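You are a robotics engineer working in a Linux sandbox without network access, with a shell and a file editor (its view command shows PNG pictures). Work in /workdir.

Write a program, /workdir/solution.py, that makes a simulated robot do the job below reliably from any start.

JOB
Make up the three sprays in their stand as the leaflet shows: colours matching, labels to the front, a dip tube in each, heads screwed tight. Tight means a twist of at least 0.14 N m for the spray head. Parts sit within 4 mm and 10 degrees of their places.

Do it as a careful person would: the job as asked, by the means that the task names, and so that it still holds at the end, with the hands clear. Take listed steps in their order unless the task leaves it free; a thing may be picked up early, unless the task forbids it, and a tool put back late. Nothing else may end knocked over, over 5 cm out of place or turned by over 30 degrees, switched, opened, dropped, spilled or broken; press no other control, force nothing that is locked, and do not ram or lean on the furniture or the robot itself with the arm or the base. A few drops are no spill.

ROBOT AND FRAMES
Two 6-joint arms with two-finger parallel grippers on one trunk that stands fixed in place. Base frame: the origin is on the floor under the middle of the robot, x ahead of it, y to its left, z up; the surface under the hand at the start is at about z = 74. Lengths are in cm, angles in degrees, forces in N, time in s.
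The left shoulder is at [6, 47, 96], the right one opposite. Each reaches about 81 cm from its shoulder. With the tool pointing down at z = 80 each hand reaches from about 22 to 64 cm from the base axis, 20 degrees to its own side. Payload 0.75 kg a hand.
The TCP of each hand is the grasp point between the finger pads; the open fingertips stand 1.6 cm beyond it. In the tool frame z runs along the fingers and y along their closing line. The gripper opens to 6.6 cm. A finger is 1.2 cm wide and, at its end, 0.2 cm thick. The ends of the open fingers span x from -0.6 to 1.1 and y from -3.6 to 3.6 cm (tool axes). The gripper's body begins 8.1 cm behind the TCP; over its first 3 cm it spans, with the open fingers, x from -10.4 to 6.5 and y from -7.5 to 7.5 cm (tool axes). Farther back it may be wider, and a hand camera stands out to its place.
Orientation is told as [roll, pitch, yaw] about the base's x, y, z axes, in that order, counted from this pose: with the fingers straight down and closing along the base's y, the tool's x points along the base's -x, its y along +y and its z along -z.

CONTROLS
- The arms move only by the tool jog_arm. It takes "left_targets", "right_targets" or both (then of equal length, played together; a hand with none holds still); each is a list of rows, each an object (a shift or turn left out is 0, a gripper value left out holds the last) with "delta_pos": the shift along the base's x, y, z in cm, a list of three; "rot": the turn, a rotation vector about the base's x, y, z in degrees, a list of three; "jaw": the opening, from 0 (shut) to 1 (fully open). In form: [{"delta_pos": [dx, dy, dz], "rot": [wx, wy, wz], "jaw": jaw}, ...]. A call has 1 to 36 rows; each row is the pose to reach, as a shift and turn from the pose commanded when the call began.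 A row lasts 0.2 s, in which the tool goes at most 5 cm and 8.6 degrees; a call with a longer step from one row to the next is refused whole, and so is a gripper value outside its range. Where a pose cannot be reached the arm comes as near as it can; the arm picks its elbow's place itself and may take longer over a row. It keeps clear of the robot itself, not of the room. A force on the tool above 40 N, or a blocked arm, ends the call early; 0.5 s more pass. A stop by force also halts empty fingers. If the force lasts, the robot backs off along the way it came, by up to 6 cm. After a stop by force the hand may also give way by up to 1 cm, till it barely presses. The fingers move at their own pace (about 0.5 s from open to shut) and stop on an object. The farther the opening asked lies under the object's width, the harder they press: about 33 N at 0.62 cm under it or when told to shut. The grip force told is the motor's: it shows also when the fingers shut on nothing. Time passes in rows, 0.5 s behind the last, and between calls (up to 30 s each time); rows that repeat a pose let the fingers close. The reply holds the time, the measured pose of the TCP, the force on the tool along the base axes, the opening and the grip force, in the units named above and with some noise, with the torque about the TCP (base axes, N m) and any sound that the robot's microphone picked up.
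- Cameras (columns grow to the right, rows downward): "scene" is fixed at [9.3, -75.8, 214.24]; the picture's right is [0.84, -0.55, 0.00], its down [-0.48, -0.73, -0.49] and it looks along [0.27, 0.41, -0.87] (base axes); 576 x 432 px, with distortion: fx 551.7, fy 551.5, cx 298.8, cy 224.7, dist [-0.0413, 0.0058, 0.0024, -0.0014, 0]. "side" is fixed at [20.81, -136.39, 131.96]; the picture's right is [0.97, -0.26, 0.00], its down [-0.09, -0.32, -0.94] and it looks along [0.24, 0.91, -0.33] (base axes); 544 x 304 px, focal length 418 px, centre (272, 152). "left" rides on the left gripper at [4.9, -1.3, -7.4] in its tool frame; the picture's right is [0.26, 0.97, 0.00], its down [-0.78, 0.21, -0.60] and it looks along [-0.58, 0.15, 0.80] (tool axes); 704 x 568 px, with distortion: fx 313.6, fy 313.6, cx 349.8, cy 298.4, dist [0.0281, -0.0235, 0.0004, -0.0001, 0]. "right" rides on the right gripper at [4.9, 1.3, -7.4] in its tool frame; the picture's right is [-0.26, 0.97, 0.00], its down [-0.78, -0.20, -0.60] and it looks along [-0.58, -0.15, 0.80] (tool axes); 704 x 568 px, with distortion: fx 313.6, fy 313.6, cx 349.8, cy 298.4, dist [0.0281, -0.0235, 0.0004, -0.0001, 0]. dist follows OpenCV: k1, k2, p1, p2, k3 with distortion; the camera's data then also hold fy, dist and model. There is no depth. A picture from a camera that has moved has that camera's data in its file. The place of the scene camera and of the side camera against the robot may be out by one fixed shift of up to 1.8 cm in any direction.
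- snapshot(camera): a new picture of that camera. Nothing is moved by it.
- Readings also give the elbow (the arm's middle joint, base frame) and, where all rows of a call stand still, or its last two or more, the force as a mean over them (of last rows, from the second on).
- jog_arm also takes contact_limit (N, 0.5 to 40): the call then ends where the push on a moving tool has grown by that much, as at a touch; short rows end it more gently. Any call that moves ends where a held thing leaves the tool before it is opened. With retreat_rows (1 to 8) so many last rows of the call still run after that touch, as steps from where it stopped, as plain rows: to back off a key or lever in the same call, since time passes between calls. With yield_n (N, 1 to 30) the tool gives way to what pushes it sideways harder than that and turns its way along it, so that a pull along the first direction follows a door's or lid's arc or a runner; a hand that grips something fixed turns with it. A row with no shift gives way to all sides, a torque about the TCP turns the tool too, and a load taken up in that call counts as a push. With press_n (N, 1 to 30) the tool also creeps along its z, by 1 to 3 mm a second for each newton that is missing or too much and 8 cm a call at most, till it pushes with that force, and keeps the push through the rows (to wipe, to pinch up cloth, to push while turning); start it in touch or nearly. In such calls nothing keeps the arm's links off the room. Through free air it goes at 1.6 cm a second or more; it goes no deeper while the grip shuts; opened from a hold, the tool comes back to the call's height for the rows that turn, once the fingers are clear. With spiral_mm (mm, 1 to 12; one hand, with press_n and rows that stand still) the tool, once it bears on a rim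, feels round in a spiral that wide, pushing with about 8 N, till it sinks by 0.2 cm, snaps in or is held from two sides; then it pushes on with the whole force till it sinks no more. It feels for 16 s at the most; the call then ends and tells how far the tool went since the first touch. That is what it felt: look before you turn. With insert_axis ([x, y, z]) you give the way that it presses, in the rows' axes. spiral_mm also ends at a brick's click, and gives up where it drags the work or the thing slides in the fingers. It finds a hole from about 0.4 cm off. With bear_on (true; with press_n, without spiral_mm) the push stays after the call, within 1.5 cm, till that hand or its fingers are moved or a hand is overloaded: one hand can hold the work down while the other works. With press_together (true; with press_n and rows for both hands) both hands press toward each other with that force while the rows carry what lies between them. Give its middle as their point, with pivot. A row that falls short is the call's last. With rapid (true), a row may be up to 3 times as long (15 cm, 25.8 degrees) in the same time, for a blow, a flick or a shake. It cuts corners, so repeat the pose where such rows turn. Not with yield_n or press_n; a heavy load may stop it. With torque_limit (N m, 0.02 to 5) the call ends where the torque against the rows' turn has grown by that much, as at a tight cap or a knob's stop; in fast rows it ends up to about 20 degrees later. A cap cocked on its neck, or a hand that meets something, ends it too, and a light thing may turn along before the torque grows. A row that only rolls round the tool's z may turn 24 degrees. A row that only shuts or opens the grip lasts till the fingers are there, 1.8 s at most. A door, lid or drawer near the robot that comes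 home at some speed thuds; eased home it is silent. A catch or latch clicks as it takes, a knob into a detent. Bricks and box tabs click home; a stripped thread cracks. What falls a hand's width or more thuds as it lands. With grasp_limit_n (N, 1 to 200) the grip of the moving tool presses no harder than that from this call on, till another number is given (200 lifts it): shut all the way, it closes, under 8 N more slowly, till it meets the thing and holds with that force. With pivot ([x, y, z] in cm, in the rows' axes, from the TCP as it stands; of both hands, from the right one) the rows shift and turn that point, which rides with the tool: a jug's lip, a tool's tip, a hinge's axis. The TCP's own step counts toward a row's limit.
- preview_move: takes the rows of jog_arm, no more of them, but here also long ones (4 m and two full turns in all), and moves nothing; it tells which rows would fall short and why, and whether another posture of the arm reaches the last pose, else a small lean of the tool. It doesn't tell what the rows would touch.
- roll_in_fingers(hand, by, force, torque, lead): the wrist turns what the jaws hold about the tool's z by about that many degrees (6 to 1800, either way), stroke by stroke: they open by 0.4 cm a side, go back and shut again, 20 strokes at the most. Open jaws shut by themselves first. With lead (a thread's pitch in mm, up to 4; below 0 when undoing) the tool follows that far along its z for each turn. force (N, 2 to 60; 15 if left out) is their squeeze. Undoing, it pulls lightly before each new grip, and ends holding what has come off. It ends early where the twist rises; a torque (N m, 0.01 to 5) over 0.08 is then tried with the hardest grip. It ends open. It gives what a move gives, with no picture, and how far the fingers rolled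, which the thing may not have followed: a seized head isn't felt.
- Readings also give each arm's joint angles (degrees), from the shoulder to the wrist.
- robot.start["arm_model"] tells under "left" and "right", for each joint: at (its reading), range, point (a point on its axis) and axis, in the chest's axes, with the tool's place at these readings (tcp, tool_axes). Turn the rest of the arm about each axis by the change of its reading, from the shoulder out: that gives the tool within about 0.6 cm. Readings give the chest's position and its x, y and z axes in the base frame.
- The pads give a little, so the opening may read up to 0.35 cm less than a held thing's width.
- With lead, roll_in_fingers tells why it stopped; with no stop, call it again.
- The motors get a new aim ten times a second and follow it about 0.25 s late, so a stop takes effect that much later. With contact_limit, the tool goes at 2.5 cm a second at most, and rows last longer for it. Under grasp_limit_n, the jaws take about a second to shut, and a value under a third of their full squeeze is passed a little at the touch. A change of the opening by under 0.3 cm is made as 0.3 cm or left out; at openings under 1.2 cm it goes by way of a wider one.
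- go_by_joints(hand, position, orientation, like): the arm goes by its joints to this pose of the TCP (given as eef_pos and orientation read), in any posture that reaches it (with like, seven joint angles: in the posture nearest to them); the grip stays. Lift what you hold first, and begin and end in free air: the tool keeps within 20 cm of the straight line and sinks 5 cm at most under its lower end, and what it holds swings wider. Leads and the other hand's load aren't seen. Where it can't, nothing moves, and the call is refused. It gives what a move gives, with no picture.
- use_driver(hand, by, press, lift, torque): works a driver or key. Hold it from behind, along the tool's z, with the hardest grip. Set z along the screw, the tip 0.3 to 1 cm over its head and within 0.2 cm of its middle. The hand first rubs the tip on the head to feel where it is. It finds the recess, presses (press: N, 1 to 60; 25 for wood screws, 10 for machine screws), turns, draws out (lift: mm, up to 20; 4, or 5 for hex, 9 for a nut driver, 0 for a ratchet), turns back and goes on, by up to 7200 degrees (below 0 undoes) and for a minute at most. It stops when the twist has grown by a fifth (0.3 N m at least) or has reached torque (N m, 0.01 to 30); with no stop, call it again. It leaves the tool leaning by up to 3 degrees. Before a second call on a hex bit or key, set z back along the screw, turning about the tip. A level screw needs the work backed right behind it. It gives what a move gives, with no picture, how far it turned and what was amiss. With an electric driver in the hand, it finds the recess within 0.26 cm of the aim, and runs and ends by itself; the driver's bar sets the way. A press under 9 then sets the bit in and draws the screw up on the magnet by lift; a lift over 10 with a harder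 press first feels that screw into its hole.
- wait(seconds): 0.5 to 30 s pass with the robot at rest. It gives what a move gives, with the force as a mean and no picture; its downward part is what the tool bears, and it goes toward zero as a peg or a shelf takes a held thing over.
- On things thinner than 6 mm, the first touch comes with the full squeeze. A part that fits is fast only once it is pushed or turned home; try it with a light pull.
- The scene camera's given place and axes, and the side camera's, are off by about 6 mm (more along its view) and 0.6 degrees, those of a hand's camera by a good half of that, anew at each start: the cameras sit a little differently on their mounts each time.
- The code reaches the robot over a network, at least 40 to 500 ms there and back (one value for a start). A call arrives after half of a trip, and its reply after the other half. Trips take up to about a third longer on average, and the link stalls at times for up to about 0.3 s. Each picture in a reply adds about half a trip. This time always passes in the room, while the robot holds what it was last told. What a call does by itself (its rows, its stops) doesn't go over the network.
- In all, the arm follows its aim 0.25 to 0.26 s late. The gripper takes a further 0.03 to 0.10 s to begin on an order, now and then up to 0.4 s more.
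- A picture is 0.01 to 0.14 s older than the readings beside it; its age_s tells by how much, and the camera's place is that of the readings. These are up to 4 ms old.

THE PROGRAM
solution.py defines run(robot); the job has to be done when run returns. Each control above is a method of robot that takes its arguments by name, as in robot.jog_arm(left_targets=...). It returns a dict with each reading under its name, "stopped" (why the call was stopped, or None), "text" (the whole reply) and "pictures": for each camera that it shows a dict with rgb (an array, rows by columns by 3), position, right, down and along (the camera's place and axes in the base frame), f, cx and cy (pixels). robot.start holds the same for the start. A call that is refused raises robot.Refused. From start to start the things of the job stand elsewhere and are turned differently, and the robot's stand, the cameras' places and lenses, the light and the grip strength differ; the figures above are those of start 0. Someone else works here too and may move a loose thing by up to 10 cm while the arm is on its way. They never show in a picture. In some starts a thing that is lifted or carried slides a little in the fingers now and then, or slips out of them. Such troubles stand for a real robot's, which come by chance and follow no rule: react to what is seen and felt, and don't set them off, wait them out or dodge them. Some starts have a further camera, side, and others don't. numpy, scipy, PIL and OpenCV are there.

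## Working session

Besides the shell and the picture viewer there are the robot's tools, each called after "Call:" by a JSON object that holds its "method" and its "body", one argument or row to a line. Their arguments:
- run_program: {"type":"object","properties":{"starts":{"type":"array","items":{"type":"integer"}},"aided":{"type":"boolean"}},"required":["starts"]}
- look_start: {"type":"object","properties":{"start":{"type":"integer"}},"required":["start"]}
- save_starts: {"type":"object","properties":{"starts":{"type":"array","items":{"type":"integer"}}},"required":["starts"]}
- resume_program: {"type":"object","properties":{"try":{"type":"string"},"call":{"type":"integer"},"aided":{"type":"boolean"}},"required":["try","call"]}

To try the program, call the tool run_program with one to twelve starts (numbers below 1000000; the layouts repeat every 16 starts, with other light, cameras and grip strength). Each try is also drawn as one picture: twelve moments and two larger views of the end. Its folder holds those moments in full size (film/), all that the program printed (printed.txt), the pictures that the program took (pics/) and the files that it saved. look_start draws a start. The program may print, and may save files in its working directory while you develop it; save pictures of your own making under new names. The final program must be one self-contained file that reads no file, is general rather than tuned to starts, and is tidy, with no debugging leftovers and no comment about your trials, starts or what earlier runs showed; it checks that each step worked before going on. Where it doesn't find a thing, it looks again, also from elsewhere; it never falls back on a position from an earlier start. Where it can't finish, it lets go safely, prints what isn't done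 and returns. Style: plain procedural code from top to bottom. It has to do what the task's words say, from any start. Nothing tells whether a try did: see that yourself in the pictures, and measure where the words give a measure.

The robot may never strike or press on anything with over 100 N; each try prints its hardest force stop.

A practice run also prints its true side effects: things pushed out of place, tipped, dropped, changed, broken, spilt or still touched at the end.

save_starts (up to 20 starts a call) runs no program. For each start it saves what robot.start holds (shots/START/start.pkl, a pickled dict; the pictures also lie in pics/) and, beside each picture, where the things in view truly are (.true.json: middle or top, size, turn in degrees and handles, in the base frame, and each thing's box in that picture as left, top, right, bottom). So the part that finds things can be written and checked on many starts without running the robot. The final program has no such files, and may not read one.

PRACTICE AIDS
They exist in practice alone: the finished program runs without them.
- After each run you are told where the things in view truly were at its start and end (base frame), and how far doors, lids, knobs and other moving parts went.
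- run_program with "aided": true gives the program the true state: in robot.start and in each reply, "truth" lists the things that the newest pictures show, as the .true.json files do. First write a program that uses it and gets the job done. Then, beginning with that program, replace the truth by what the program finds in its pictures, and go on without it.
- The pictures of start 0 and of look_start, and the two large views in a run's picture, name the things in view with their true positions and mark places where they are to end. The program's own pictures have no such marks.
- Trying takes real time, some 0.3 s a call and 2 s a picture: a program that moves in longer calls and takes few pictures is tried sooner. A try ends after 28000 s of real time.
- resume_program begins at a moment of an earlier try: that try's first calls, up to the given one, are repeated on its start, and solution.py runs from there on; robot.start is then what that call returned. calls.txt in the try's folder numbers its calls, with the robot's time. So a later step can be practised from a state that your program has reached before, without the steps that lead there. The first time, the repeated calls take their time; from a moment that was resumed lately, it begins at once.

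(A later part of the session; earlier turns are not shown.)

```bash
cd /workdir && cat dev/mk.sh && dev/mk.sh && wc -l src/*.py solution.py && python3 -c "import ast;ast.parse(open('solution.py').read())" && cat dev/aid.py
```

```text
#!/bin/bash
cd /workdir; cat src/p*.py dev/aid.py "$@" > solution.py; python3 -m pyflakes solution.py 2>/dev/null; python3 -c "import ast;ast.parse(open('solution.py').read())"
   132 src/p1_geom.py
   128 src/p2_shapes.py
   154 src/p3_world.py
   192 src/p4_vision.py
   223 src/p5_motion.py
   144 src/p6_look.py
   191 src/p6s_survey.py
   360 src/p7_handle.py
   289 src/p8_job.py
  1866 solution.py
  3679 total
# ---- development aids
import pickle, time, traceback, zlib
np.set_printoptions(precision=2, suppress=True, linewidth=200)
LOG=[]; NOTES=[]; CALLS=[]
def P(p,o=(0,0,0)): return shift(*p)@turn(2,o[2])@turn(1,o[1])@turn(0,o[0])@DOWN
def save():
    pickle.dump(LOG,open('log.pkl','wb')); pickle.dump(CALLS,open('calls.pkl','wb')); open('notes.txt','w').write('\n'.join(NOTES)+'\n')
def tpose(t):
    M=shift(t['centre'][0],t['centre'][1],t['foot_top_z'][0])@turn(2,t['yaw'])
    return M@shift(0.83) if t['name']=='spray head' else M
KIND={'spray stand':'stand','refill bottle':'bottle','dip tube':'tube','spray head':'head'}
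def note(*a):
    s='c%s t%.0f '%(getattr(state['robot'],'n',0),state['reading']['time_s'])+' '.join(map(str,a)); NOTES.append(s)
    if a[0]=='TROUBLE': print(s[:150]); NOTES.append(traceback.format_exc(limit=-6))
    if a[0] in('lowered','placed') and state.get('truth'): NOTES.append('        '+terr(a[1]))
    if state.get('echo'): print(s)
def snap_model(): return dict(nodes={n:{k:v for k,v in d.items() if k not in('parts','balls','skin')}|({'tints':np.median(d['tints'],0)[None].repeat(300,0)} if 'tints' in d else {}) for n,d in nodes.items()},cov=state['cov'].copy(),slack=dict(state['slack']),more={k:state[k] for k in('heights','free','surveys') if k in state})
class Spy:
    """logs the pictures with the model as it stood before each"""
    def __init__(s,robot): s.r=robot; s.start=robot.start; s.Refused=robot.Refused; s.n=0
    def __getattr__(s,k):
        def f(**a):
            r=getattr(s.r,k)(**a); s.n+=1
            if r.get('truth') is not None: state['truth']=r['truth']
            CALLS.append((s.n,k,{q:(v if not q.endswith('targets') else (len(v),v[-1])) for q,v in a.items()},{q:v for q,v in r.items() if q not in('pictures','text','truth')}))
            if 'out of reach' in r['text']: note('REACH',[l[:400] for l in r['text'].split('\n') if 'out of reach' in l])
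            if r.get('stopped'): note('STOP',r['stopped'][:150])
            for l in r['text'].split('\n'):
                if any(w in l for w in('thud','crack','click','heard','sound')): note('SOUND',l[:150])
            if k=='snapshot':
                pic=dict(r['pictures'][a['camera']]); pic['jpg']=cv2.imencode('.jpg',pic.pop('rgb')[...,::-1],[cv2.IMWRITE_JPEG_QUALITY,96,cv2.IMWRITE_JPEG_SAMPLING_FACTOR,cv2.IMWRITE_JPEG_SAMPLING_FACTOR_444])[1]
                f=__import__('sys')._getframe(); tag=[]
                while f and f.f_code.co_name!='run': tag.append(f.f_code.co_name); f=f.f_back
                LOG.append(dict(tag='<'.join(t for t in tag if t not in('f','photograph','look','<listcomp>','work','next_step','go','carry')),cam=a['camera'],pic=pic,read={k:v for k,v in state['reading'].items() if k not in('pictures','arm_model')},truth=r.get('truth'),model=snap_model(),call=s.n))
            return r
        return f
_look=look
def look(h):
    F=_look(h); LOG[-1]['fits']={n:(f['count'],round(float(f['share']),2),round(f['surprise'],1)) for n,f in F.items() if f}
    NOTES.append('   #%d c%d %s %s: '%(len(LOG)-1,LOG[-1]['call'],h[0],LOG[-1]['tag'])+' '.join('%s(%d %.2f %.1f)'%(''.join(w[0] for w in n.split()),*f) for n,f in LOG[-1]['fits'].items()))
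    return F
def go(robot): work(robot)
def run(robot):
    begin(Spy(robot)); t0=time.process_time()
    try: go(state['robot'])
    except Exception as e:
        traceback.print_exc(limit=-4); NOTES.append(traceback.format_exc())
    finally: print('end t%.0f cpu%.0f calls%d pics%d'%(state['reading']['time_s'],time.process_time()-t0,state['robot'].n,len(LOG))); LOG.append(dict(tag='end',cam=None,model=snap_model())); save()
def terr(n):
    T=[t for t in state['truth'] if KIND.get(t['name'])==nodes[n]['kind']]
    if not T: return 'no truth'
    mid={'stand':(0,0,2.1),'bottle':(0,0,7.1),'tube':(0,0,7.2),'head':(-.83,0,3.5)}[nodes[n]['kind']]; c=apply(world(n),mid)
    t=min(T,key=lambda t:norm(c-t['centre'])); return 'true %s y%s t%s z%s | est-true %s y%.1f t%.1f'%(t['centre'],t['yaw'],t['tilt'],t['foot_top_z'],c-t['centre'],wrap(heading(world(n)[:3,0])-t['yaw']),lean(world(n)[:3,2]))
```

```bash
cd /workdir && cat src/p7_handle.py
```

```text
# ---------------------------------------------------------------- picking and placing

TILTS = np.array([0, 8, -8, 15, -15, 22, -22, 30, -30, 45, -45, 60, -60, 75, -75, 90, -90])
BEARINGS = np.arange(0, 360, 15)
SIDES = turn(2, BEARINGS)
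APPROACH = shift(z=-4.0)
# The holds on things: the height on the thing, how far beyond the TCP that lies, the thing's width there, the opening
# to come with, how near the hand has to get, the squeeze, and from which sides and at which tilts the hand may come.
ALONG, ACROSS = BEARINGS[:, None] % 180 == 0, BEARINGS[:, None] % 180 == 90
HOLDS = {"stand": dict(height=3.1, depth=0.6, width=4.9, gap=OPEN, near=0.28, force=200, fits=ALONG & (abs(TILTS) <= 45)),
         "bottle": dict(height=13.25, depth=0.7, width=2.58, gap=OPEN, near=0.28, force=25, fits=True),
         "body": dict(height=7.0, depth=0.3, width=5.88, gap=OPEN, near=0.2, force=15, fits=ACROSS & (abs(TILTS) >= 75)),
         "tube": dict(height=14 + abs(TILTS) / 500, depth=1.25, width=1.18, gap=OPEN, near=0.18, force=18, fits=abs(TILTS) <= 60),
         "head": dict(height=5.0, depth=0.6, width=2.3, gap=OPEN, near=0.28, force=200, fits=ALONG),
         "collar": dict(height=1.3, depth=0.7, width=3.44, gap=4.9, near=0.2, force=25, fits=ACROSS & (abs(TILTS) >= 60))}
# How high a thing has to rise to come clear of its seat, and of where it stands at first.
SEAT_DEPTH = {"bottle": POCKET_TOP - POCKET_FLOOR, "tube": TUBE_FLANGE, "head": BOTTLE_HEIGHT + 0.2 - HEAD_LOOSE}
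FIRST_RISE = {"bottle": 4.5, "tube": 7.0, "head": 4.5}


def is_lying(name):
    return lean(world(name)[:3, 2]) > 45


def hold_on(name):
    """The hold that a thing is in, or else the one that suits it; a head that lies on its side is taken by its collar."""
    node = nodes[name]
    if node["parent"] in HANDS:
        return node["hold"]
    return "collar" if node["kind"] == "head" and is_lying(name) else node["kind"]


def grips(hold):
    """The tool poses of a hold in the thing's axes, by side and tilt; tilted above 0, the camera is on top."""
    tilted = turn(1, TILTS)
    tilted[:, 2, 3] = HOLDS[hold]["height"]
    return SIDES[:, None] @ tilted @ DOWN @ shift(0 if hold == "head" else -0.25, 0, -HOLDS[hold]["depth"])


def rise(name, parent):
    kind = nodes[name]["kind"]
    return SEAT_DEPTH[kind] + 1.6 if parent else FIRST_RISE[kind]


def effort(hand, tools, lift, ignore):
    """What it costs to reach each tool pose, to draw back from it and to lift from it; inf where that can't be done."""
    postures = posture(hand, np.array([tools, tools @ APPROACH, shift(z=lift) @ tools]))
    spare = leeway(postures).min(0)
    costs = np.where(spare > 1, 3 * ramp(spare, 14, 0) ** 2, np.inf)
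    good = np.isfinite(costs)
    if good.any():
        free = clearance(hand, postures[:2, good].reshape(-1, 6), hand_balls(OPEN), ignore, alone=True).reshape(2, -1).min(0)
        costs[good] += np.where(free > -0.2, 3 * ramp(free, 1.5, -0.2) ** 2, np.inf)
    return costs


def grip_costs(name, hold, parent, pose):
    """The cost of each grip of a hold, by hand, side and tilt, on a thing at a pose in a parent."""
    tools, ignore = world(parent) @ pose @ grips(hold), family(name) + lineage(parent)[:1]
    return np.array([effort(hand, tools, rise(name, parent), ignore) for hand in HANDS]) + (TILTS / 30) ** 2


def is_holding(hand, name):
    return -0.55 < finger_gap(hand) - HOLDS[nodes[name]["hold"]]["width"] < 0.45


def aim(hand, target, within, names, cameras):
    """Look and move until the tool is at target(), which the pictures keep correcting. The named things have to be in them."""
    for _ in range(4):
        if held(hand):
            add_doubt(held(hand), (0.3, 0.3, 0.3, 0.04, 0.04, 0.04))
        fits = [look(camera) for camera in cameras]
        for name in names:
            if not any(seen(fit, name) for fit in fits):
                raise Trouble("the %s is not where it was" % name)
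        if is_at(hand, target(), within):
            break
        settle(hand, target(), within * 0.7)
    return fits


def grasp(hand, name, hold, grip):
    nodes[name]["hold"] = hold
    width, gap, near, force = (HOLDS[hold][key] for key in ("width", "gap", "near", "force"))
    park(OTHER[hand])
    travel(hand, world(name) @ grip @ APPROACH, gap)
    if not nodes[name]["parent"] and not in_socket(name):
        loosen(name, 0.5, 0.1)
    for second_try in (False, True):
        aim(hand, lambda: world(name) @ grip @ APPROACH, np.clip((gap - width) / 4, near, 0.7), [name], [hand])
        settle(hand, world(name) @ grip, 0.7 * near)
        if second_try or not missed(aim(hand, lambda: world(name) @ grip, near, [], [hand])[0], name) or name == "stand":
            break
        slide(hand, world(hand) @ APPROACH)
    set_fingers(hand, 0, force)
    if not is_holding(hand, name):
        note("gap", finger_gap(hand), difference(world(name) @ grip, world(hand)))
        raise Trouble("the fingers did not close on the " + name)


def pick(hand, name, hold, grip):
    grasp(hand, name, hold, grip)
    lift = rise(name, nodes[name]["parent"])
    reparent(name, hand)
    nodes[name].update(turned=0.0, way=1, tight=False)
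    loosen(name, 3, 0.2)
    if slide(hand, shift(z=lift) @ world(hand), 1.5) or not is_holding(hand, name):
        raise Trouble("the %s did not come up with the hand" % name)
    look(hand)


def release(hand, name, parent):
    relax(hand)
    set_fingers(hand, HOLDS[hold_on(name)]["gap"])
    reparent(name, parent)
    add_doubt(name, (1, 1, 2, 0.15, 0.15, 0.15))
    if slide(hand, world(hand) @ APPROACH):
        raise Trouble("the %s hand met something" % hand)


def misplacement(name, parent, pose):
    return difference(world(parent) @ pose, world(name))


def lower(hand, name, parent, pose):
    """Bring a held thing over its place, aim by the cameras and set it down there, still holding it."""
    kind, depth = nodes[name]["kind"], SEAT_DEPTH[nodes[name]["kind"]] if parent else 0

    def over(height):
        return lambda: shift(z=height) @ world(parent) @ pose @ inv(nodes[name]["pose"])

    def height_left():
        return (world(hand) - over(0)())[2, 3]

    park(OTHER[hand])
    travel(hand, over(depth + 1.6)())
    loosen(name, 3, 0.3)
    fits, cameras, names = look(hand), [hand], [name] + lineage(parent)[:1]
    if parent and missed(fits, "stand") and not seen(fits, parent):
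        raise Trouble("the stand is not where it was")
    mouth = apply(world(parent) @ pose, (0, 0, depth + 1))
    if kind == "head" or nodes[name]["tries"] or not all(seen(fits, other) for other in names):
        if go_and_see([OTHER[hand]], mouth, BEARINGS, (10, 20, 30), family(name) + family(parent)):
            cameras.append(OTHER[hand])
    nodes[name]["tries"] += 1
    aim(hand, over(depth + 1.6), 0.5, names, cameras)
    try:
        if parent:
            near = 0.3 if kind == "tube" else 0.16
            settle(hand, over(depth + 0.6)(), 0.7 * near)
            aim(hand, over(depth + 0.6), near, [], cameras)
        for height in (depth - 1.3, 0.3):
            if 0 < height and (slide(hand, over(height)(), 1, touch=True) or height_left() > height + 0.7):
                raise Trouble("the %s did not go into its seat" % name)
        slide(hand, over(-0.7 if kind == "bottle" else -0.3)(), 1, touch=True)
        loosen(name, 1, 0.15)
        for camera in cameras:
            look(camera)
        note("lowered", name, misplacement(name, parent, pose))
        if height_left() > 0.45 or not is_holding(hand, name):
            raise Trouble("the %s did not go into its seat" % name)
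    except Trouble:
        if is_holding(hand, name):
            slide(hand, shift(z=depth + 1.6 - height_left()) @ world(hand), 1.5)
        raise
    nodes[name]["tries"] = 0


def place(hand, name, parent, pose):
    lower(hand, name, parent, pose)
    if nodes[name]["kind"] == "head" and parent and lean(-world(hand)[:3, 2]) < 4:
        return twist(hand, name)
    release(hand, name, parent)
    unsettle(name, shift(*middle(name)), (2, 2, 0, 0.3, 0.3, 0.3))
    doubt = np.array([(0.5, 0.5, 30), (0.2, 0.2, 0.05) if parent else (5, 5, 0.05)])
    constrain(name, parent, pose, (doubt @ abs(pose[:3, :3])).ravel())
    fits = look(hand)
    note("placed", name, misplacement(name, parent, pose))
    if missed(fits, name):
        raise Trouble("the %s did not stay in its place" % name)


def has_room(name, points, margin):
    """For each set of points, whether they are over the bare table and away from all other things."""
    return (state["free"][cells_at(points)].min(-1) > margin - 2) & (room(points, 0, family(name) + [TABLE]) > margin)


def free_spots(name):
    """Places where a thing can stand on the table with room round it, as parent and pose."""
    spots = box(range(24, 56, 4), range(-46, 44, 4), [TABLE])
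    return [(None, shift(*spot)) for spot in spots[has_room(name, spots[:, None] + box([0], [0], (2, 7, 12)), 6.5)]]


def first_costs(name, hold):
    """The cost of each grip of a hold on a thing where it is now; of a held thing, only the grip that it is in."""
    node = nodes[name]
    if node["parent"] not in HANDS:
        costs = grip_costs(name, hold, node["parent"], node["pose"]) + np.where(HOLDS[hold]["fits"], 0, np.inf)
        return costs + state["chance"].uniform(0, min(state["surveys"] - 1, 3), costs.shape)
    likeness_of_grips = np.trace((node["pose"] @ grips(hold))[..., :3, :3], axis1=-2, axis2=-1)
    costs = np.full((2, *likeness_of_grips.shape), np.inf)
    costs[HANDS.index(node["parent"])].flat[likeness_of_grips.argmax()] = 0 if hold == node["hold"] else np.inf
    return costs


def last_costs(name, hold, parent, pose):
    """The cost of each grip for setting a thing into its seat, where the hand's camera should see past it."""
    costs = grip_costs(name, hold, parent, pose) + (TILTS / 20) ** 2 + np.where((TILTS < -15) | (TILTS > 22), 4, 0)
    return costs + (hold == "head") * 3 * (TILTS != 0)


def by_turn(first, second):
    """The sums of grip costs at two places, for each turn by SIDES that the thing is given at the second."""
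    return np.array([first + np.roll(second, -k, 1) for k in range(len(SIDES))])


def best_leg(name, hold, options, keep_off=()):
    """The cheapest of options (costs by turn, parent, pose) as a leg: cost, hand, hold, grip, parent and pose."""
    costs, parent, pose = min(options, key=lambda option: option[0].min(), default=(np.full((1, 1, 1, 1), np.inf), None, EYE))
    turned, hand, side, tilt = np.unravel_index(costs.argmin(), costs.shape)
    legs = [(costs.min(), HANDS[hand], hold, grips(hold)[side, tilt], parent, pose @ SIDES[turned])]
    if nodes[name]["kind"] == "bottle" and abs(world(name)[2, 1]) > 0.8:
        legs.append(plan_lay(name, keep_off))
    return min(legs, key=lambda leg: leg[0])


def plan_lay(name, keep_off):
    """The best leg that takes a lying bottle by its body and lays it where its neck is easier to grip."""
    first = first_costs(name, "body")
    hand, side, tilt = np.unravel_index(first.argmin(), first.shape)
    places, grip = box(range(30, 56, 4), range(-40, 41, 4), range(0, 360, 30)), grips("body")[side, tilt]
    poses = turn(2, places[:, 2]) @ shift(z=TABLE + 1.89) @ turn(0, 90 * np.sign(world(name)[2, 1])) @ shift(z=-7)
    poses[:, :2, 3] += places[:, :2]
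    spines = poses[:, None, :3, 3] + poses[:, None, :3, 2] * np.linspace(0, 15, 6)[:, None]
    poses = poses[has_room(name, spines, 5.5) & (abs(flat(spines)[..., None] - keep_off) > 5).all((1, 2))]
    necks = poses[:, None] @ grips("bottle")[ACROSS & np.isin(TILTS, (45, 60))]
    onward = np.min([effort(other, necks, FIRST_RISE["bottle"], [name]) for other in HANDS], (0, 2), initial=np.inf)
    costs = effort(HANDS[hand], poses @ grip, 4, [name]) + onward + abs(flat(poses[:, :3, 3] - world(name)[:3, 3])) / 15
    if not len(costs):
        return np.inf, HANDS[hand], "body", grip, None, EYE
    return first.min() + costs.min() + 10, HANDS[hand], "body", grip, None, poses[costs.argmin()]


def plan_carry(name, parent, pose):
    """The best next leg of a thing's way to its seat: straight there, or to a stop where it can be gripped anew."""
    hold = "bottle" if nodes[name]["kind"] == "bottle" else hold_on(name)
    first, last = first_costs(name, hold), last_costs(name, hold, parent, pose)
    options = [(by_turn(first, last)[:None if hold == "tube" else 1], parent, pose)]
    if options[0][0].min() > 7 and np.isfinite(first.min()):
        last = last.min(1, keepdims=True) if hold == "tube" else last + np.where(HOLDS[hold]["fits"], 0, np.inf)
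        stops = [seat for seat in seats(name) if seat[0] != parent] if hold == "tube" else free_spots(name)
        for stop, at_stop in [(parent, pose)] if hold == "collar" else stops:
            spot, between = (world(stop) @ at_stop)[:3, 3], (last_costs if stop else grip_costs)(name, hold, stop, at_stop)
            onward = np.minimum(by_turn(last, between).min((1, 2, 3)), 7 if is_lying(name) else np.inf)
            way = abs(flat(spot - world(name)[:3, 3])) + abs(flat(spot - (world(parent) @ pose)[:3, 3]))
            options.append((by_turn(first, between) + onward[:, None, None, None] + 4 + way / 30, stop, at_stop))
    return best_leg(name, hold, options)


def plan_aside(name, keep_off):
    """The best leg that puts a thing on the table, well away from some places."""
    hold = "bottle" if nodes[name]["kind"] == "bottle" else hold_on(name)
    first, options = first_costs(name, hold), []
    for _, spot in free_spots(name) if np.isfinite(first.min()) else []:
        apart, way = abs(keep_off - flat(spot[:3, 3])).min(), abs(flat(spot[:3, 3] - middle(name)))
        if apart > 6:
            options.append((by_turn(first, grip_costs(name, hold, None, spot)) + 3 * ramp(apart, 10, 6) + way / 15 + 4, None, spot))
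    return best_leg(name, hold, options, keep_off)


def carry(name, leg):
    cost, hand, hold, grip, parent, pose = leg
    note("carry", name, hand, hold, "to", parent, pose[:2, 3], "cost %.1f tilt %.0f" % (cost, lean(-grip[:3, 2]) * np.sign(grip[2, 0] + 1e-9)))
    if not np.isfinite(cost):
        raise Trouble("no hand can bring the %s to its place" % name)
    if held(hand) != name:
        pick(hand, name, hold, grip)
    place(hand, name, parent, pose)


# ---------------------------------------------------------------- screwing

LAST_TURN = 45.0
# A head ends turned on its bottle as it began, and screwing takes the bottle round by its play in the pocket.
HEAD_START = shift(z=HEAD_LOOSE) @ turn(2, 4)


def wrist_room(hand, postures, way=1):
    """How far the wrist can still turn the way that screws a head down, or with way -1 the other way."""
    return JOINT_HIGH[5] - 8 - way * postures[5] * MIRROR[hand][5]


def stroke(hand, name, angle, pace, torque):
    """Turn a held head clockwise about its own axis, pressing lightly. Returns whether it resists with that torque."""
    axis, before = shift(*world(name)[:3, 3]), wrist_room(hand, joints(hand))
    poses = [shift(z=-0.3 - part * (HEAD_LOOSE - HEAD_TIGHT) / THREAD) @ axis @ turn(2, -part) @ inv(axis) @ world(hand)
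             for part in np.linspace(0, angle, 2 + int(abs(angle) / 10))]
    stop = follow(hand, np.array(poses), pace, touch=True, torque_limit=torque)
    nodes[name]["turned"] += before - wrist_room(hand, joints(hand))
    note("stroke", name, "%.0f" % nodes[name]["turned"], "z %.2f" % world(name)[2, 3], state["reading"][hand + "_wrist_torque"][2], stop and stop[:70])
    return "torque" in (stop or "") or state["reading"][hand + "_wrist_torque"][2] > torque


def screw_strokes(hand, name):
    """Turn a held head as far as the wrist goes, and slowly over the last of its thread. Returns whether it resists."""
    node, spare = nodes[name], wrist_room(hand, joints(hand))
    if node["way"] < 0:
        stroke(hand, name, -min(wrist_room(hand, joints(hand), -1), node["turned"] + LAST_TURN), 2.0, 1.5)
        return False
    left = THREAD - node["turned"]
    if left > LAST_TURN + 5 and stroke(hand, name, max(min(spare, left - LAST_TURN), 1), 2.0, 0.3):
        return True
    return spare > left + 35 and stroke(hand, name, min(wrist_room(hand, joints(hand)), 2 * LAST_TURN), 0.3, 0.3)


def head_error(name):
    """By how many degrees a head on its bottle is turned from its place."""
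    return abs(heading((inv(world("stand")) @ world(name))[:3, 0]))


def twist(hand, name):
    """Screw a held head on, let go of it and see how far it has got. One that jams or ends askew is undone, once."""
    node, bottle = nodes[name], nodes[name]["colour"] + " bottle"
    before = node["turned"]
    try:
        park(OTHER[hand])
        resists = screw_strokes(hand, name)
    finally:
        release(hand, name, bottle)
    if resists:
        # The wrist's reading runs ahead of a head that resists.
        node["pose"] = node["pose"] @ turn(2, 15)
        add_doubt(name, (0, 0, 10, 0, 0, 0))
    height = HEAD_LOOSE - (HEAD_LOOSE - HEAD_TIGHT) * ramp(node["turned"], 0, THREAD)
    add_doubt(bottle, (0.3, 0.3, 3, 0.05, 0.05, 0.01))
    constrain(name, bottle, shift(z=height) @ turn(2, heading(node["pose"][:3, 0])), (1, 1, 30, 0.05, 0.05, 0.3))
    askew = resists and seen(look(hand), name) and head_error(name) > 9
    node["tight"] = resists and (node["turned"] > THREAD - LAST_TURN or node["pose"][2, 3] < HEAD_TIGHT + 0.1)
    jammed = resists and not node["tight"] and node["turned"] - before < 30 or node["turned"] > 2 * THREAD
    if resists: note("placed", name, misplacement(name, "stand", seats(bottle)[0][1] @ shift(z=HEAD_TIGHT)), node["tight"], askew, jammed)
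    if (node["tight"] and askew or jammed) and not node["undone"]:
        node.update(way=-1, undone=True, tight=False, turned=min(node["turned"], THREAD + 20))
    elif jammed:
        raise Trouble("the %s does not screw down" % name)
    if node["way"] < 0 and node["turned"] < 10 - LAST_TURN:
        node.update(way=1, turned=0.0)


def tighten(name):
    """Take a new hold on a head, from above and with the wrist turned far back, and turn it on."""
    options = [(wrist_room(hand, posture(hand, world(name) @ grip), nodes[name]["way"]) - 200 * (abs(flat(world(hand)[:3, 3] - middle(name))) > 10), hand, grip)
               for hand in HANDS for grip in grips("head")[ALONG & (TILTS == 0)] if leeway(posture(hand, world(name) @ grip @ APPROACH)) > 0]
    if not options:
        raise Trouble("no hand reaches the %s from above" % name)
    _, hand, grip = max(options, key=lambda option: option[0])
    grasp(hand, name, "head", grip)
    reparent(name, hand)
    twist(hand, name)
```

```bash
cd /workdir && cat src/p8_job.py
```

```text
# ---------------------------------------------------------------- drawing the stand closer
# The heads are screwed on from straight above by the right hand, and the tubes come from the left one,
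# so every pocket has to be within the right hand's reach and one of them within the left hand's too.

# Places on the table are complex numbers here: the stand is its middle and the direction from blue to pink.

POCKETS = np.array([-PITCH, 0, PITCH])
FOOTPRINT = np.r_[np.linspace(-15.8, 15.8, 10) - 4j, np.linspace(-15.8, 15.8, 10) + 4j, -15.8, 15.8]
WAYS = np.exp(1j * np.radians(np.arange(0, 360, 15)))
LENGTHS = np.arange(0, 25, 2.0)


def stand_place():
    return flat(world("stand")[:3, 3]), flat(world("stand")[:3, 0])


def stand_poses(middles, alongs):
    poses = turn(2, np.angle(alongs, deg=True))
    poses[..., :3, 3] = np.stack([middles.real, middles.imag, np.full(middles.shape, TABLE)], -1)
    return poses


def overreach(middles, alongs):
    """By how much a stand lies beyond easy reach."""
    left, right = (abs(np.multiply.outer(POCKETS, alongs) + middles - flat(SHOULDER[hand])) for hand in HANDS)
    return np.max([right.max(0) - 53.5, 28 - right.min(0), left.min(0) - 56], 0).clip(0)


def pulls(middles, alongs, free):
    """Where stands go when pulled by a pocket, by stand, pocket, way and length, and whether they stay on the bare table.

    Pulled at an end, a stand trails behind the hand like a cart; pulled in the middle, it keeps its direction."""
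    pockets = POCKETS[:, None, None]
    along, trail = alongs[:, None, None] + 0 * pockets[..., 0] * WAYS, []
    for _ in LENGTHS:
        trail.append(along)
        for _ in range(2):
            along = along + np.sign(pockets[..., 0]) * WAYS / 21
            along = along / abs(along)
    trail = np.stack(trail, -1)
    hitches = middles[:, None, None, None] + pockets * trail[..., :1] + WAYS[:, None] * LENGTHS
    points = (hitches - pockets * trail)[..., None] + trail[..., None] * FOOTPRINT - flat(CELLS[0])
    spare = ndimage.map_coordinates(free, [points.real, points.imag], order=1)
    good = (spare >= np.minimum(spare[..., :1, :] - 0.4 + 0.1 * LENGTHS[:, None], 1.5)).all(-1)
    good &= (np.sign(pockets) * WAYS[:, None] / trail).real > -0.3
    return hitches - pockets * trail, trail, hitches, np.logical_and.accumulate(good, -1)


def pull_grips(pocket):
    return shift(POCKETS[pocket]) @ grips("stand")[HOLDS["stand"]["fits"]]


def pull_efforts(poses, good):
    """The cost of the pulls of one stand, by pocket, way, length, hand and grip."""
    costs = np.full((*good.shape, 2, 22), np.inf)
    for pocket, side in itertools.product(range(3), range(2)):
        options, hand = pull_grips(pocket), HANDS[side]
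        fit_to_begin = np.isfinite(effort(hand, poses[pocket, 0, 0] @ options, 0, ["stand"]))
        chosen = good[pocket, :, :, None] & fit_to_begin
        tools = (poses[pocket, :, :, None] @ options)[chosen]
        costs[pocket, :, :, side][chosen] = effort(hand, tools, 0, ["stand"]) + 3 * ramp(np.nan_to_num(posture(hand, tools)[:, 2]), 70, 30)
    return np.maximum.accumulate(costs, 2) + np.tile(TILTS[:11] / 30, 2) ** 2


def plan_pull():
    """The first of up to three pulls that bring the stand within reach, and the overreach that is left after all."""
    balls = np.vstack([apply(world(name), nodes[name]["balls"][:, :3]) for name in things() if "stand" not in lineage(name)] + [[0, 0, 99]])
    from_things = cdist(CELLS[:, :2], balls[::3, :2]).min(1).reshape(CHART_SIZE)
    free = np.minimum(state["free"], from_things - 1)
    middles, alongs = (np.array([number]) for number in stand_place())
    spent, firsts, best = np.zeros(1), None, (4 * overreach(middles, alongs)[0], None, middles[0], alongs[0])
    for _ in range(3):
        middles, alongs, hitches, good = pulls(middles, alongs, free)
        if firsts is None:
            poses = stand_poses(middles[0], alongs[0])
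            efforts = pull_efforts(poses, good[0])
            costs, firsts = efforts.min((-1, -2))[None], np.arange(good.size)
        else:
            far = np.min([np.maximum.accumulate(abs(hitches - flat(SHOULDER[hand])), -1) for hand in HANDS], 0)
            near = np.minimum.accumulate(from_things[cells_at(np.stack([hitches.real, hitches.imag], -1))], -1)
            costs = np.where(good & (far < 64), 1 + 5 * ramp(far, 52, 64) + 4 * ramp(near, 12, 5), np.inf)
            firsts = np.repeat(firsts, good[0].size)
        costs = costs + spent[:, None, None, None] + 3 + LENGTHS * np.array([0.12, 0.25, 0.12])[:, None, None]
        kept = (np.isfinite(costs) & (LENGTHS > 2)).ravel()
        if not kept.any():
            break
        middles, alongs, spent, firsts = (values.ravel()[kept] for values in (middles, alongs, costs, firsts))
        beyond = overreach(middles, alongs)
        k = (spent + 4 * beyond).argmin()
        if spent[k] + 4 * beyond[k] < best[0]:
            best = spent[k] + 4 * beyond[k], firsts[k], middles[k], alongs[k]
        order = np.argsort(spent + 0.5 * beyond)
        rounded = np.rint([middles.real / 2.5, middles.imag / 2.5, np.angle(alongs, deg=True) / 10])[:, order]
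        order = order[np.sort(np.unique(rounded, axis=1, return_index=True)[1])[:200]]
        middles, alongs, spent, firsts = middles[order], alongs[order], spent[order], firsts[order]
    plan = {"cost": best[0], "left": overreach(*best[2:]), "end": best[2:], "path": None}
    if best[1] is not None:
        pocket, way, length = np.unravel_index(best[1], poses.shape[:3])
        side, grip = divmod(efforts[pocket, way, length].argmin(), 22)
        plan.update(hand=HANDS[side], grip=pull_grips(pocket)[grip], pocket=pocket, path=poses[pocket, way, :length + 1])
    return plan


def pull(hand, grip, pocket, path):
    """Draw the stand along a path by one of its pockets; the soft arm trails, so it aims ahead by what it falls short."""
    grasp(hand, "stand", "stand", grip)
    hitch, in_hand = np.array([POCKETS[pocket], 0, 0, 1]), inv(world(hand)) @ world("stand")
    tools, lead = path @ inv(path[0]) @ world(hand), np.zeros(3)
    for poses in [tools[1:]] + [tools[-1:]] * 3:
        stop = follow(hand, shift(*lead) @ poses, 0.7, touch=True)
        short = (tools[-1] - world(hand))[:3, 3] * (1, 1, 0)
        note("pulled", short, state["reading"][hand + "_ft_force"], finger_gap(hand), stop)
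        lead += short
        if stop or norm(short) < 0.8 or norm(lead) > 6 or not is_holding(hand, "stand"):
            break
    reached = world(hand) @ in_hand @ hitch
    pose = path[norm(path @ hitch - reached, axis=1).argmin()]
    relax(hand)
    set_fingers(hand, OPEN)
    reset_node("stand", None, shift(*(reached - pose @ hitch)[:2]) @ pose, np.zeros(6))
    unsettle("stand", world("stand") @ shift(POCKETS[pocket]), (0.1, 0.1, 4, 0.6, 0.4, 0.03))
    slide(hand, world(hand) @ APPROACH)
    go_and_see([hand], apply(world("stand"), (0, 0, 2)), range(0, 360, 30), (50, 65), ["stand"])
    if not seen(look(hand), "stand"):
        raise Trouble("the stand is not where it was pulled to")


def draw_stand_closer():
    """Make one pull, or clear a bottle out of the stand's way. Returns whether anything could be done."""
    plan = plan_pull()
    if in_hand():
        return plan["path"] is not None and set_aside(in_hand()[0])
    loose = [name for name in things("bottle") if not nodes[name]["parent"]]
    loose.sort(key=lambda name: abs(flat(middle(name)) - stand_place()[0]))
    for names in [[name] for name in loose] + [loose] if plan["left"] > 1 else []:
        memory = remember()
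        for name in names:
            nodes[name]["found"] = False
        without = plan_pull()
        recall(memory)
        if without["cost"] < plan["cost"] - 5 and without["path"] is not None:
            poses = np.array([*without["path"], stand_poses(*without["end"])])
            swept = flat(poses[:, None, :3, 3]) + flat(poses[:, None, :3, 0]) * FOOTPRINT
            leg = plan_aside(names[0], swept.ravel())
            if np.isfinite(leg[0]):
                carry(names[0], leg)
                return True
    if plan["path"] is not None:
        note("pull", plan["hand"], plan["pocket"], len(plan["path"]), plan["path"][0][:2, 3], "to", plan["path"][-1][:2, 3],
             "yaw %.0f cost %.1f left %.1f tilt %.0f" % (heading(plan["path"][-1][:3, 0]), plan["cost"], plan["left"], lean(-plan["grip"][:3, 2])))
        pull(plan["hand"], plan["grip"], plan["pocket"], plan["path"])
    return plan["path"] is not None


# ---------------------------------------------------------------- the job

def read_front(name):
    """Look at a face of a bottle or of the stand until it is clear which one is its front."""
    for _ in range(3):
        if abs(nodes[name]["front"]) < 0.5 and nodes[name]["parent"] not in HANDS:
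            pose = world(name)
            upright = lean(pose[:3, 2]) < 45
            bearings = heading(pose[:3, 1]) + np.add.outer((0, 180), (-35, -18, 0, 18, 35)).ravel() + state["chance"].uniform(-8, 8)
            hand = go_and_see(HANDS, apply(pose, (0, 0, 6)), bearings, (25, 35, 45) if upright else (55, 70), family(name))
            if hand and missed(look(hand), name):
                raise Trouble("the %s is not where it was" % name)
    if nodes[name]["front"] < 0:
        flip(name)


def in_hand():
    return [held(hand) for hand in HANDS if held(hand)]


def set_aside(name):
    """Stand a held thing on the table. Returns whether there was a place for it."""
    leg = plan_aside(name, stand_place()[0] + stand_place()[1] * FOOTPRINT)
    if np.isfinite(leg[0]):
        carry(name, leg)
    return np.isfinite(leg[0])


def bottle_is_set(name):
    return name in things() and nodes[name]["parent"] == "stand" and (nodes[name]["pose"][0, 0] * nodes[name]["front"] >= 0 or has_tube(name))


def has_tube(bottle):
    return any(nodes[name]["parent"] == bottle for name in things("tube"))


def head_is_set(name):
    """Whether a head is on its thread, or sits on its bottle turned as it has to be when the screwing begins."""
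    node = nodes[name]
    return node["parent"] == node["colour"] + " bottle" and (node["turned"] != 0 or abs(difference(HEAD_START, node["pose"])[2]) < 5)


def open_moves():
    """The things that may be put into a seat now, with these seats: bottles, then tubes, then heads, from the right."""
    bottles = sorted(things("bottle"), key=lambda name: -norm(apply(world("stand"), seats(name)[0][1][:3, 3]) - SHOULDER["left"]))
    moves = [(name, *seats(name)[0]) for name in bottles if not bottle_is_set(name)]
    for k, bottle in enumerate(bottles):
        if not moves and not has_tube(bottle):
            moves = [(name, bottle, TUBE_SEAT) for name in things("tube") if nodes[name]["parent"] not in bottles[:k]]
    heads = [(nodes[bottle]["colour"] + " head", bottle, HEAD_START) for bottle in bottles]
    return moves or [move for move in heads if not (head_is_set(move[0]) and nodes[move[0]]["tight"])]


def next_step():
    """Do the next thing that the job needs. Returns False when nothing is left."""
    lost = [name for name in nodes if "kind" in nodes[name] and name not in things()]
    if lost:
        raise Trouble("the %s is not to be seen" % lost[0])
    read_front("stand")
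    moves = open_moves()
    if not moves:
        return False
    if overreach(*stand_place()) > 2 and draw_stand_closer():
        return True
    moves = [move for move in moves if move[0] in in_hand() or not in_hand()]
    if not moves:
        return set_aside(in_hand()[0])
    name = moves[0][0]
    if nodes[name]["kind"] == "bottle":
        read_front(name)
    if nodes[name]["kind"] == "head" and head_is_set(name):
        tighten(name)
    else:
        legs = {move[0]: plan_carry(*move) for move in moves[:3 if nodes[name]["kind"] == "tube" else 1]}
        carry(*min(legs.items(), key=lambda item: item[1][0]))
    return True


def get_clear():
    """After trouble: keep what is still held, forget what has slipped, and draw the empty hands back."""
    take_reading(state["robot"].wait(seconds=0.5))
    for hand in HANDS:
        if held(hand) and not is_holding(hand, held(hand)):
            nodes[held(hand)].update(found=False, parent=None)
        if not held(hand) and finger_gap(hand) < 6.4:
            set_fingers(hand, OPEN)
        if not held(hand) and world(hand)[2, 3] < 98 and leeway(posture(hand, world(hand) @ APPROACH)) > 0:
            slide(hand, world(hand) @ APPROACH)


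def not_done():
    faults = []
    for colour in COLOURS:
        bottle, head = colour + " bottle", colour + " head"
        if not bottle_is_set(bottle):
            faults.append("the %s is not in its pocket with its label to the front" % bottle)
        if not has_tube(bottle):
            faults.append("the %s has no dip tube" % bottle)
        if head not in things() or not head_is_set(head) or not nodes[head]["tight"]:
            faults.append("the %s is not screwed tight" % head)
        elif head_error(head) > 10:
            faults.append("the %s is turned from its place" % head)
    return faults


def work(robot):
    add_thing("stand", "stand")
    for k, colour in enumerate(COLOURS):
        add_thing(colour + " bottle", "bottle", colour)
        add_thing(colour + " head", "head", colour)
        add_thing("dip tube %d" % (k + 1), "tube")
    troubles = (Trouble, robot.Refused, np.linalg.LinAlgError)
    steps = 0
    for _ in range(12):
        try:
            get_clear()
            survey()
            before = steps
            while steps < 80 and next_step():
                steps += 1
            if steps == before:
                break
        except troubles as trouble:
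            note("TROUBLE", trouble)
    for hand in HANDS:
        try:
            if held(hand):
                set_aside(held(hand))
            park(hand)
        except troubles as trouble:
            note("TROUBLE", trouble)
    faults = not_done()
    print("Not done: " + "; ".join(faults) + "." if faults else "The three sprays are made up.")
```

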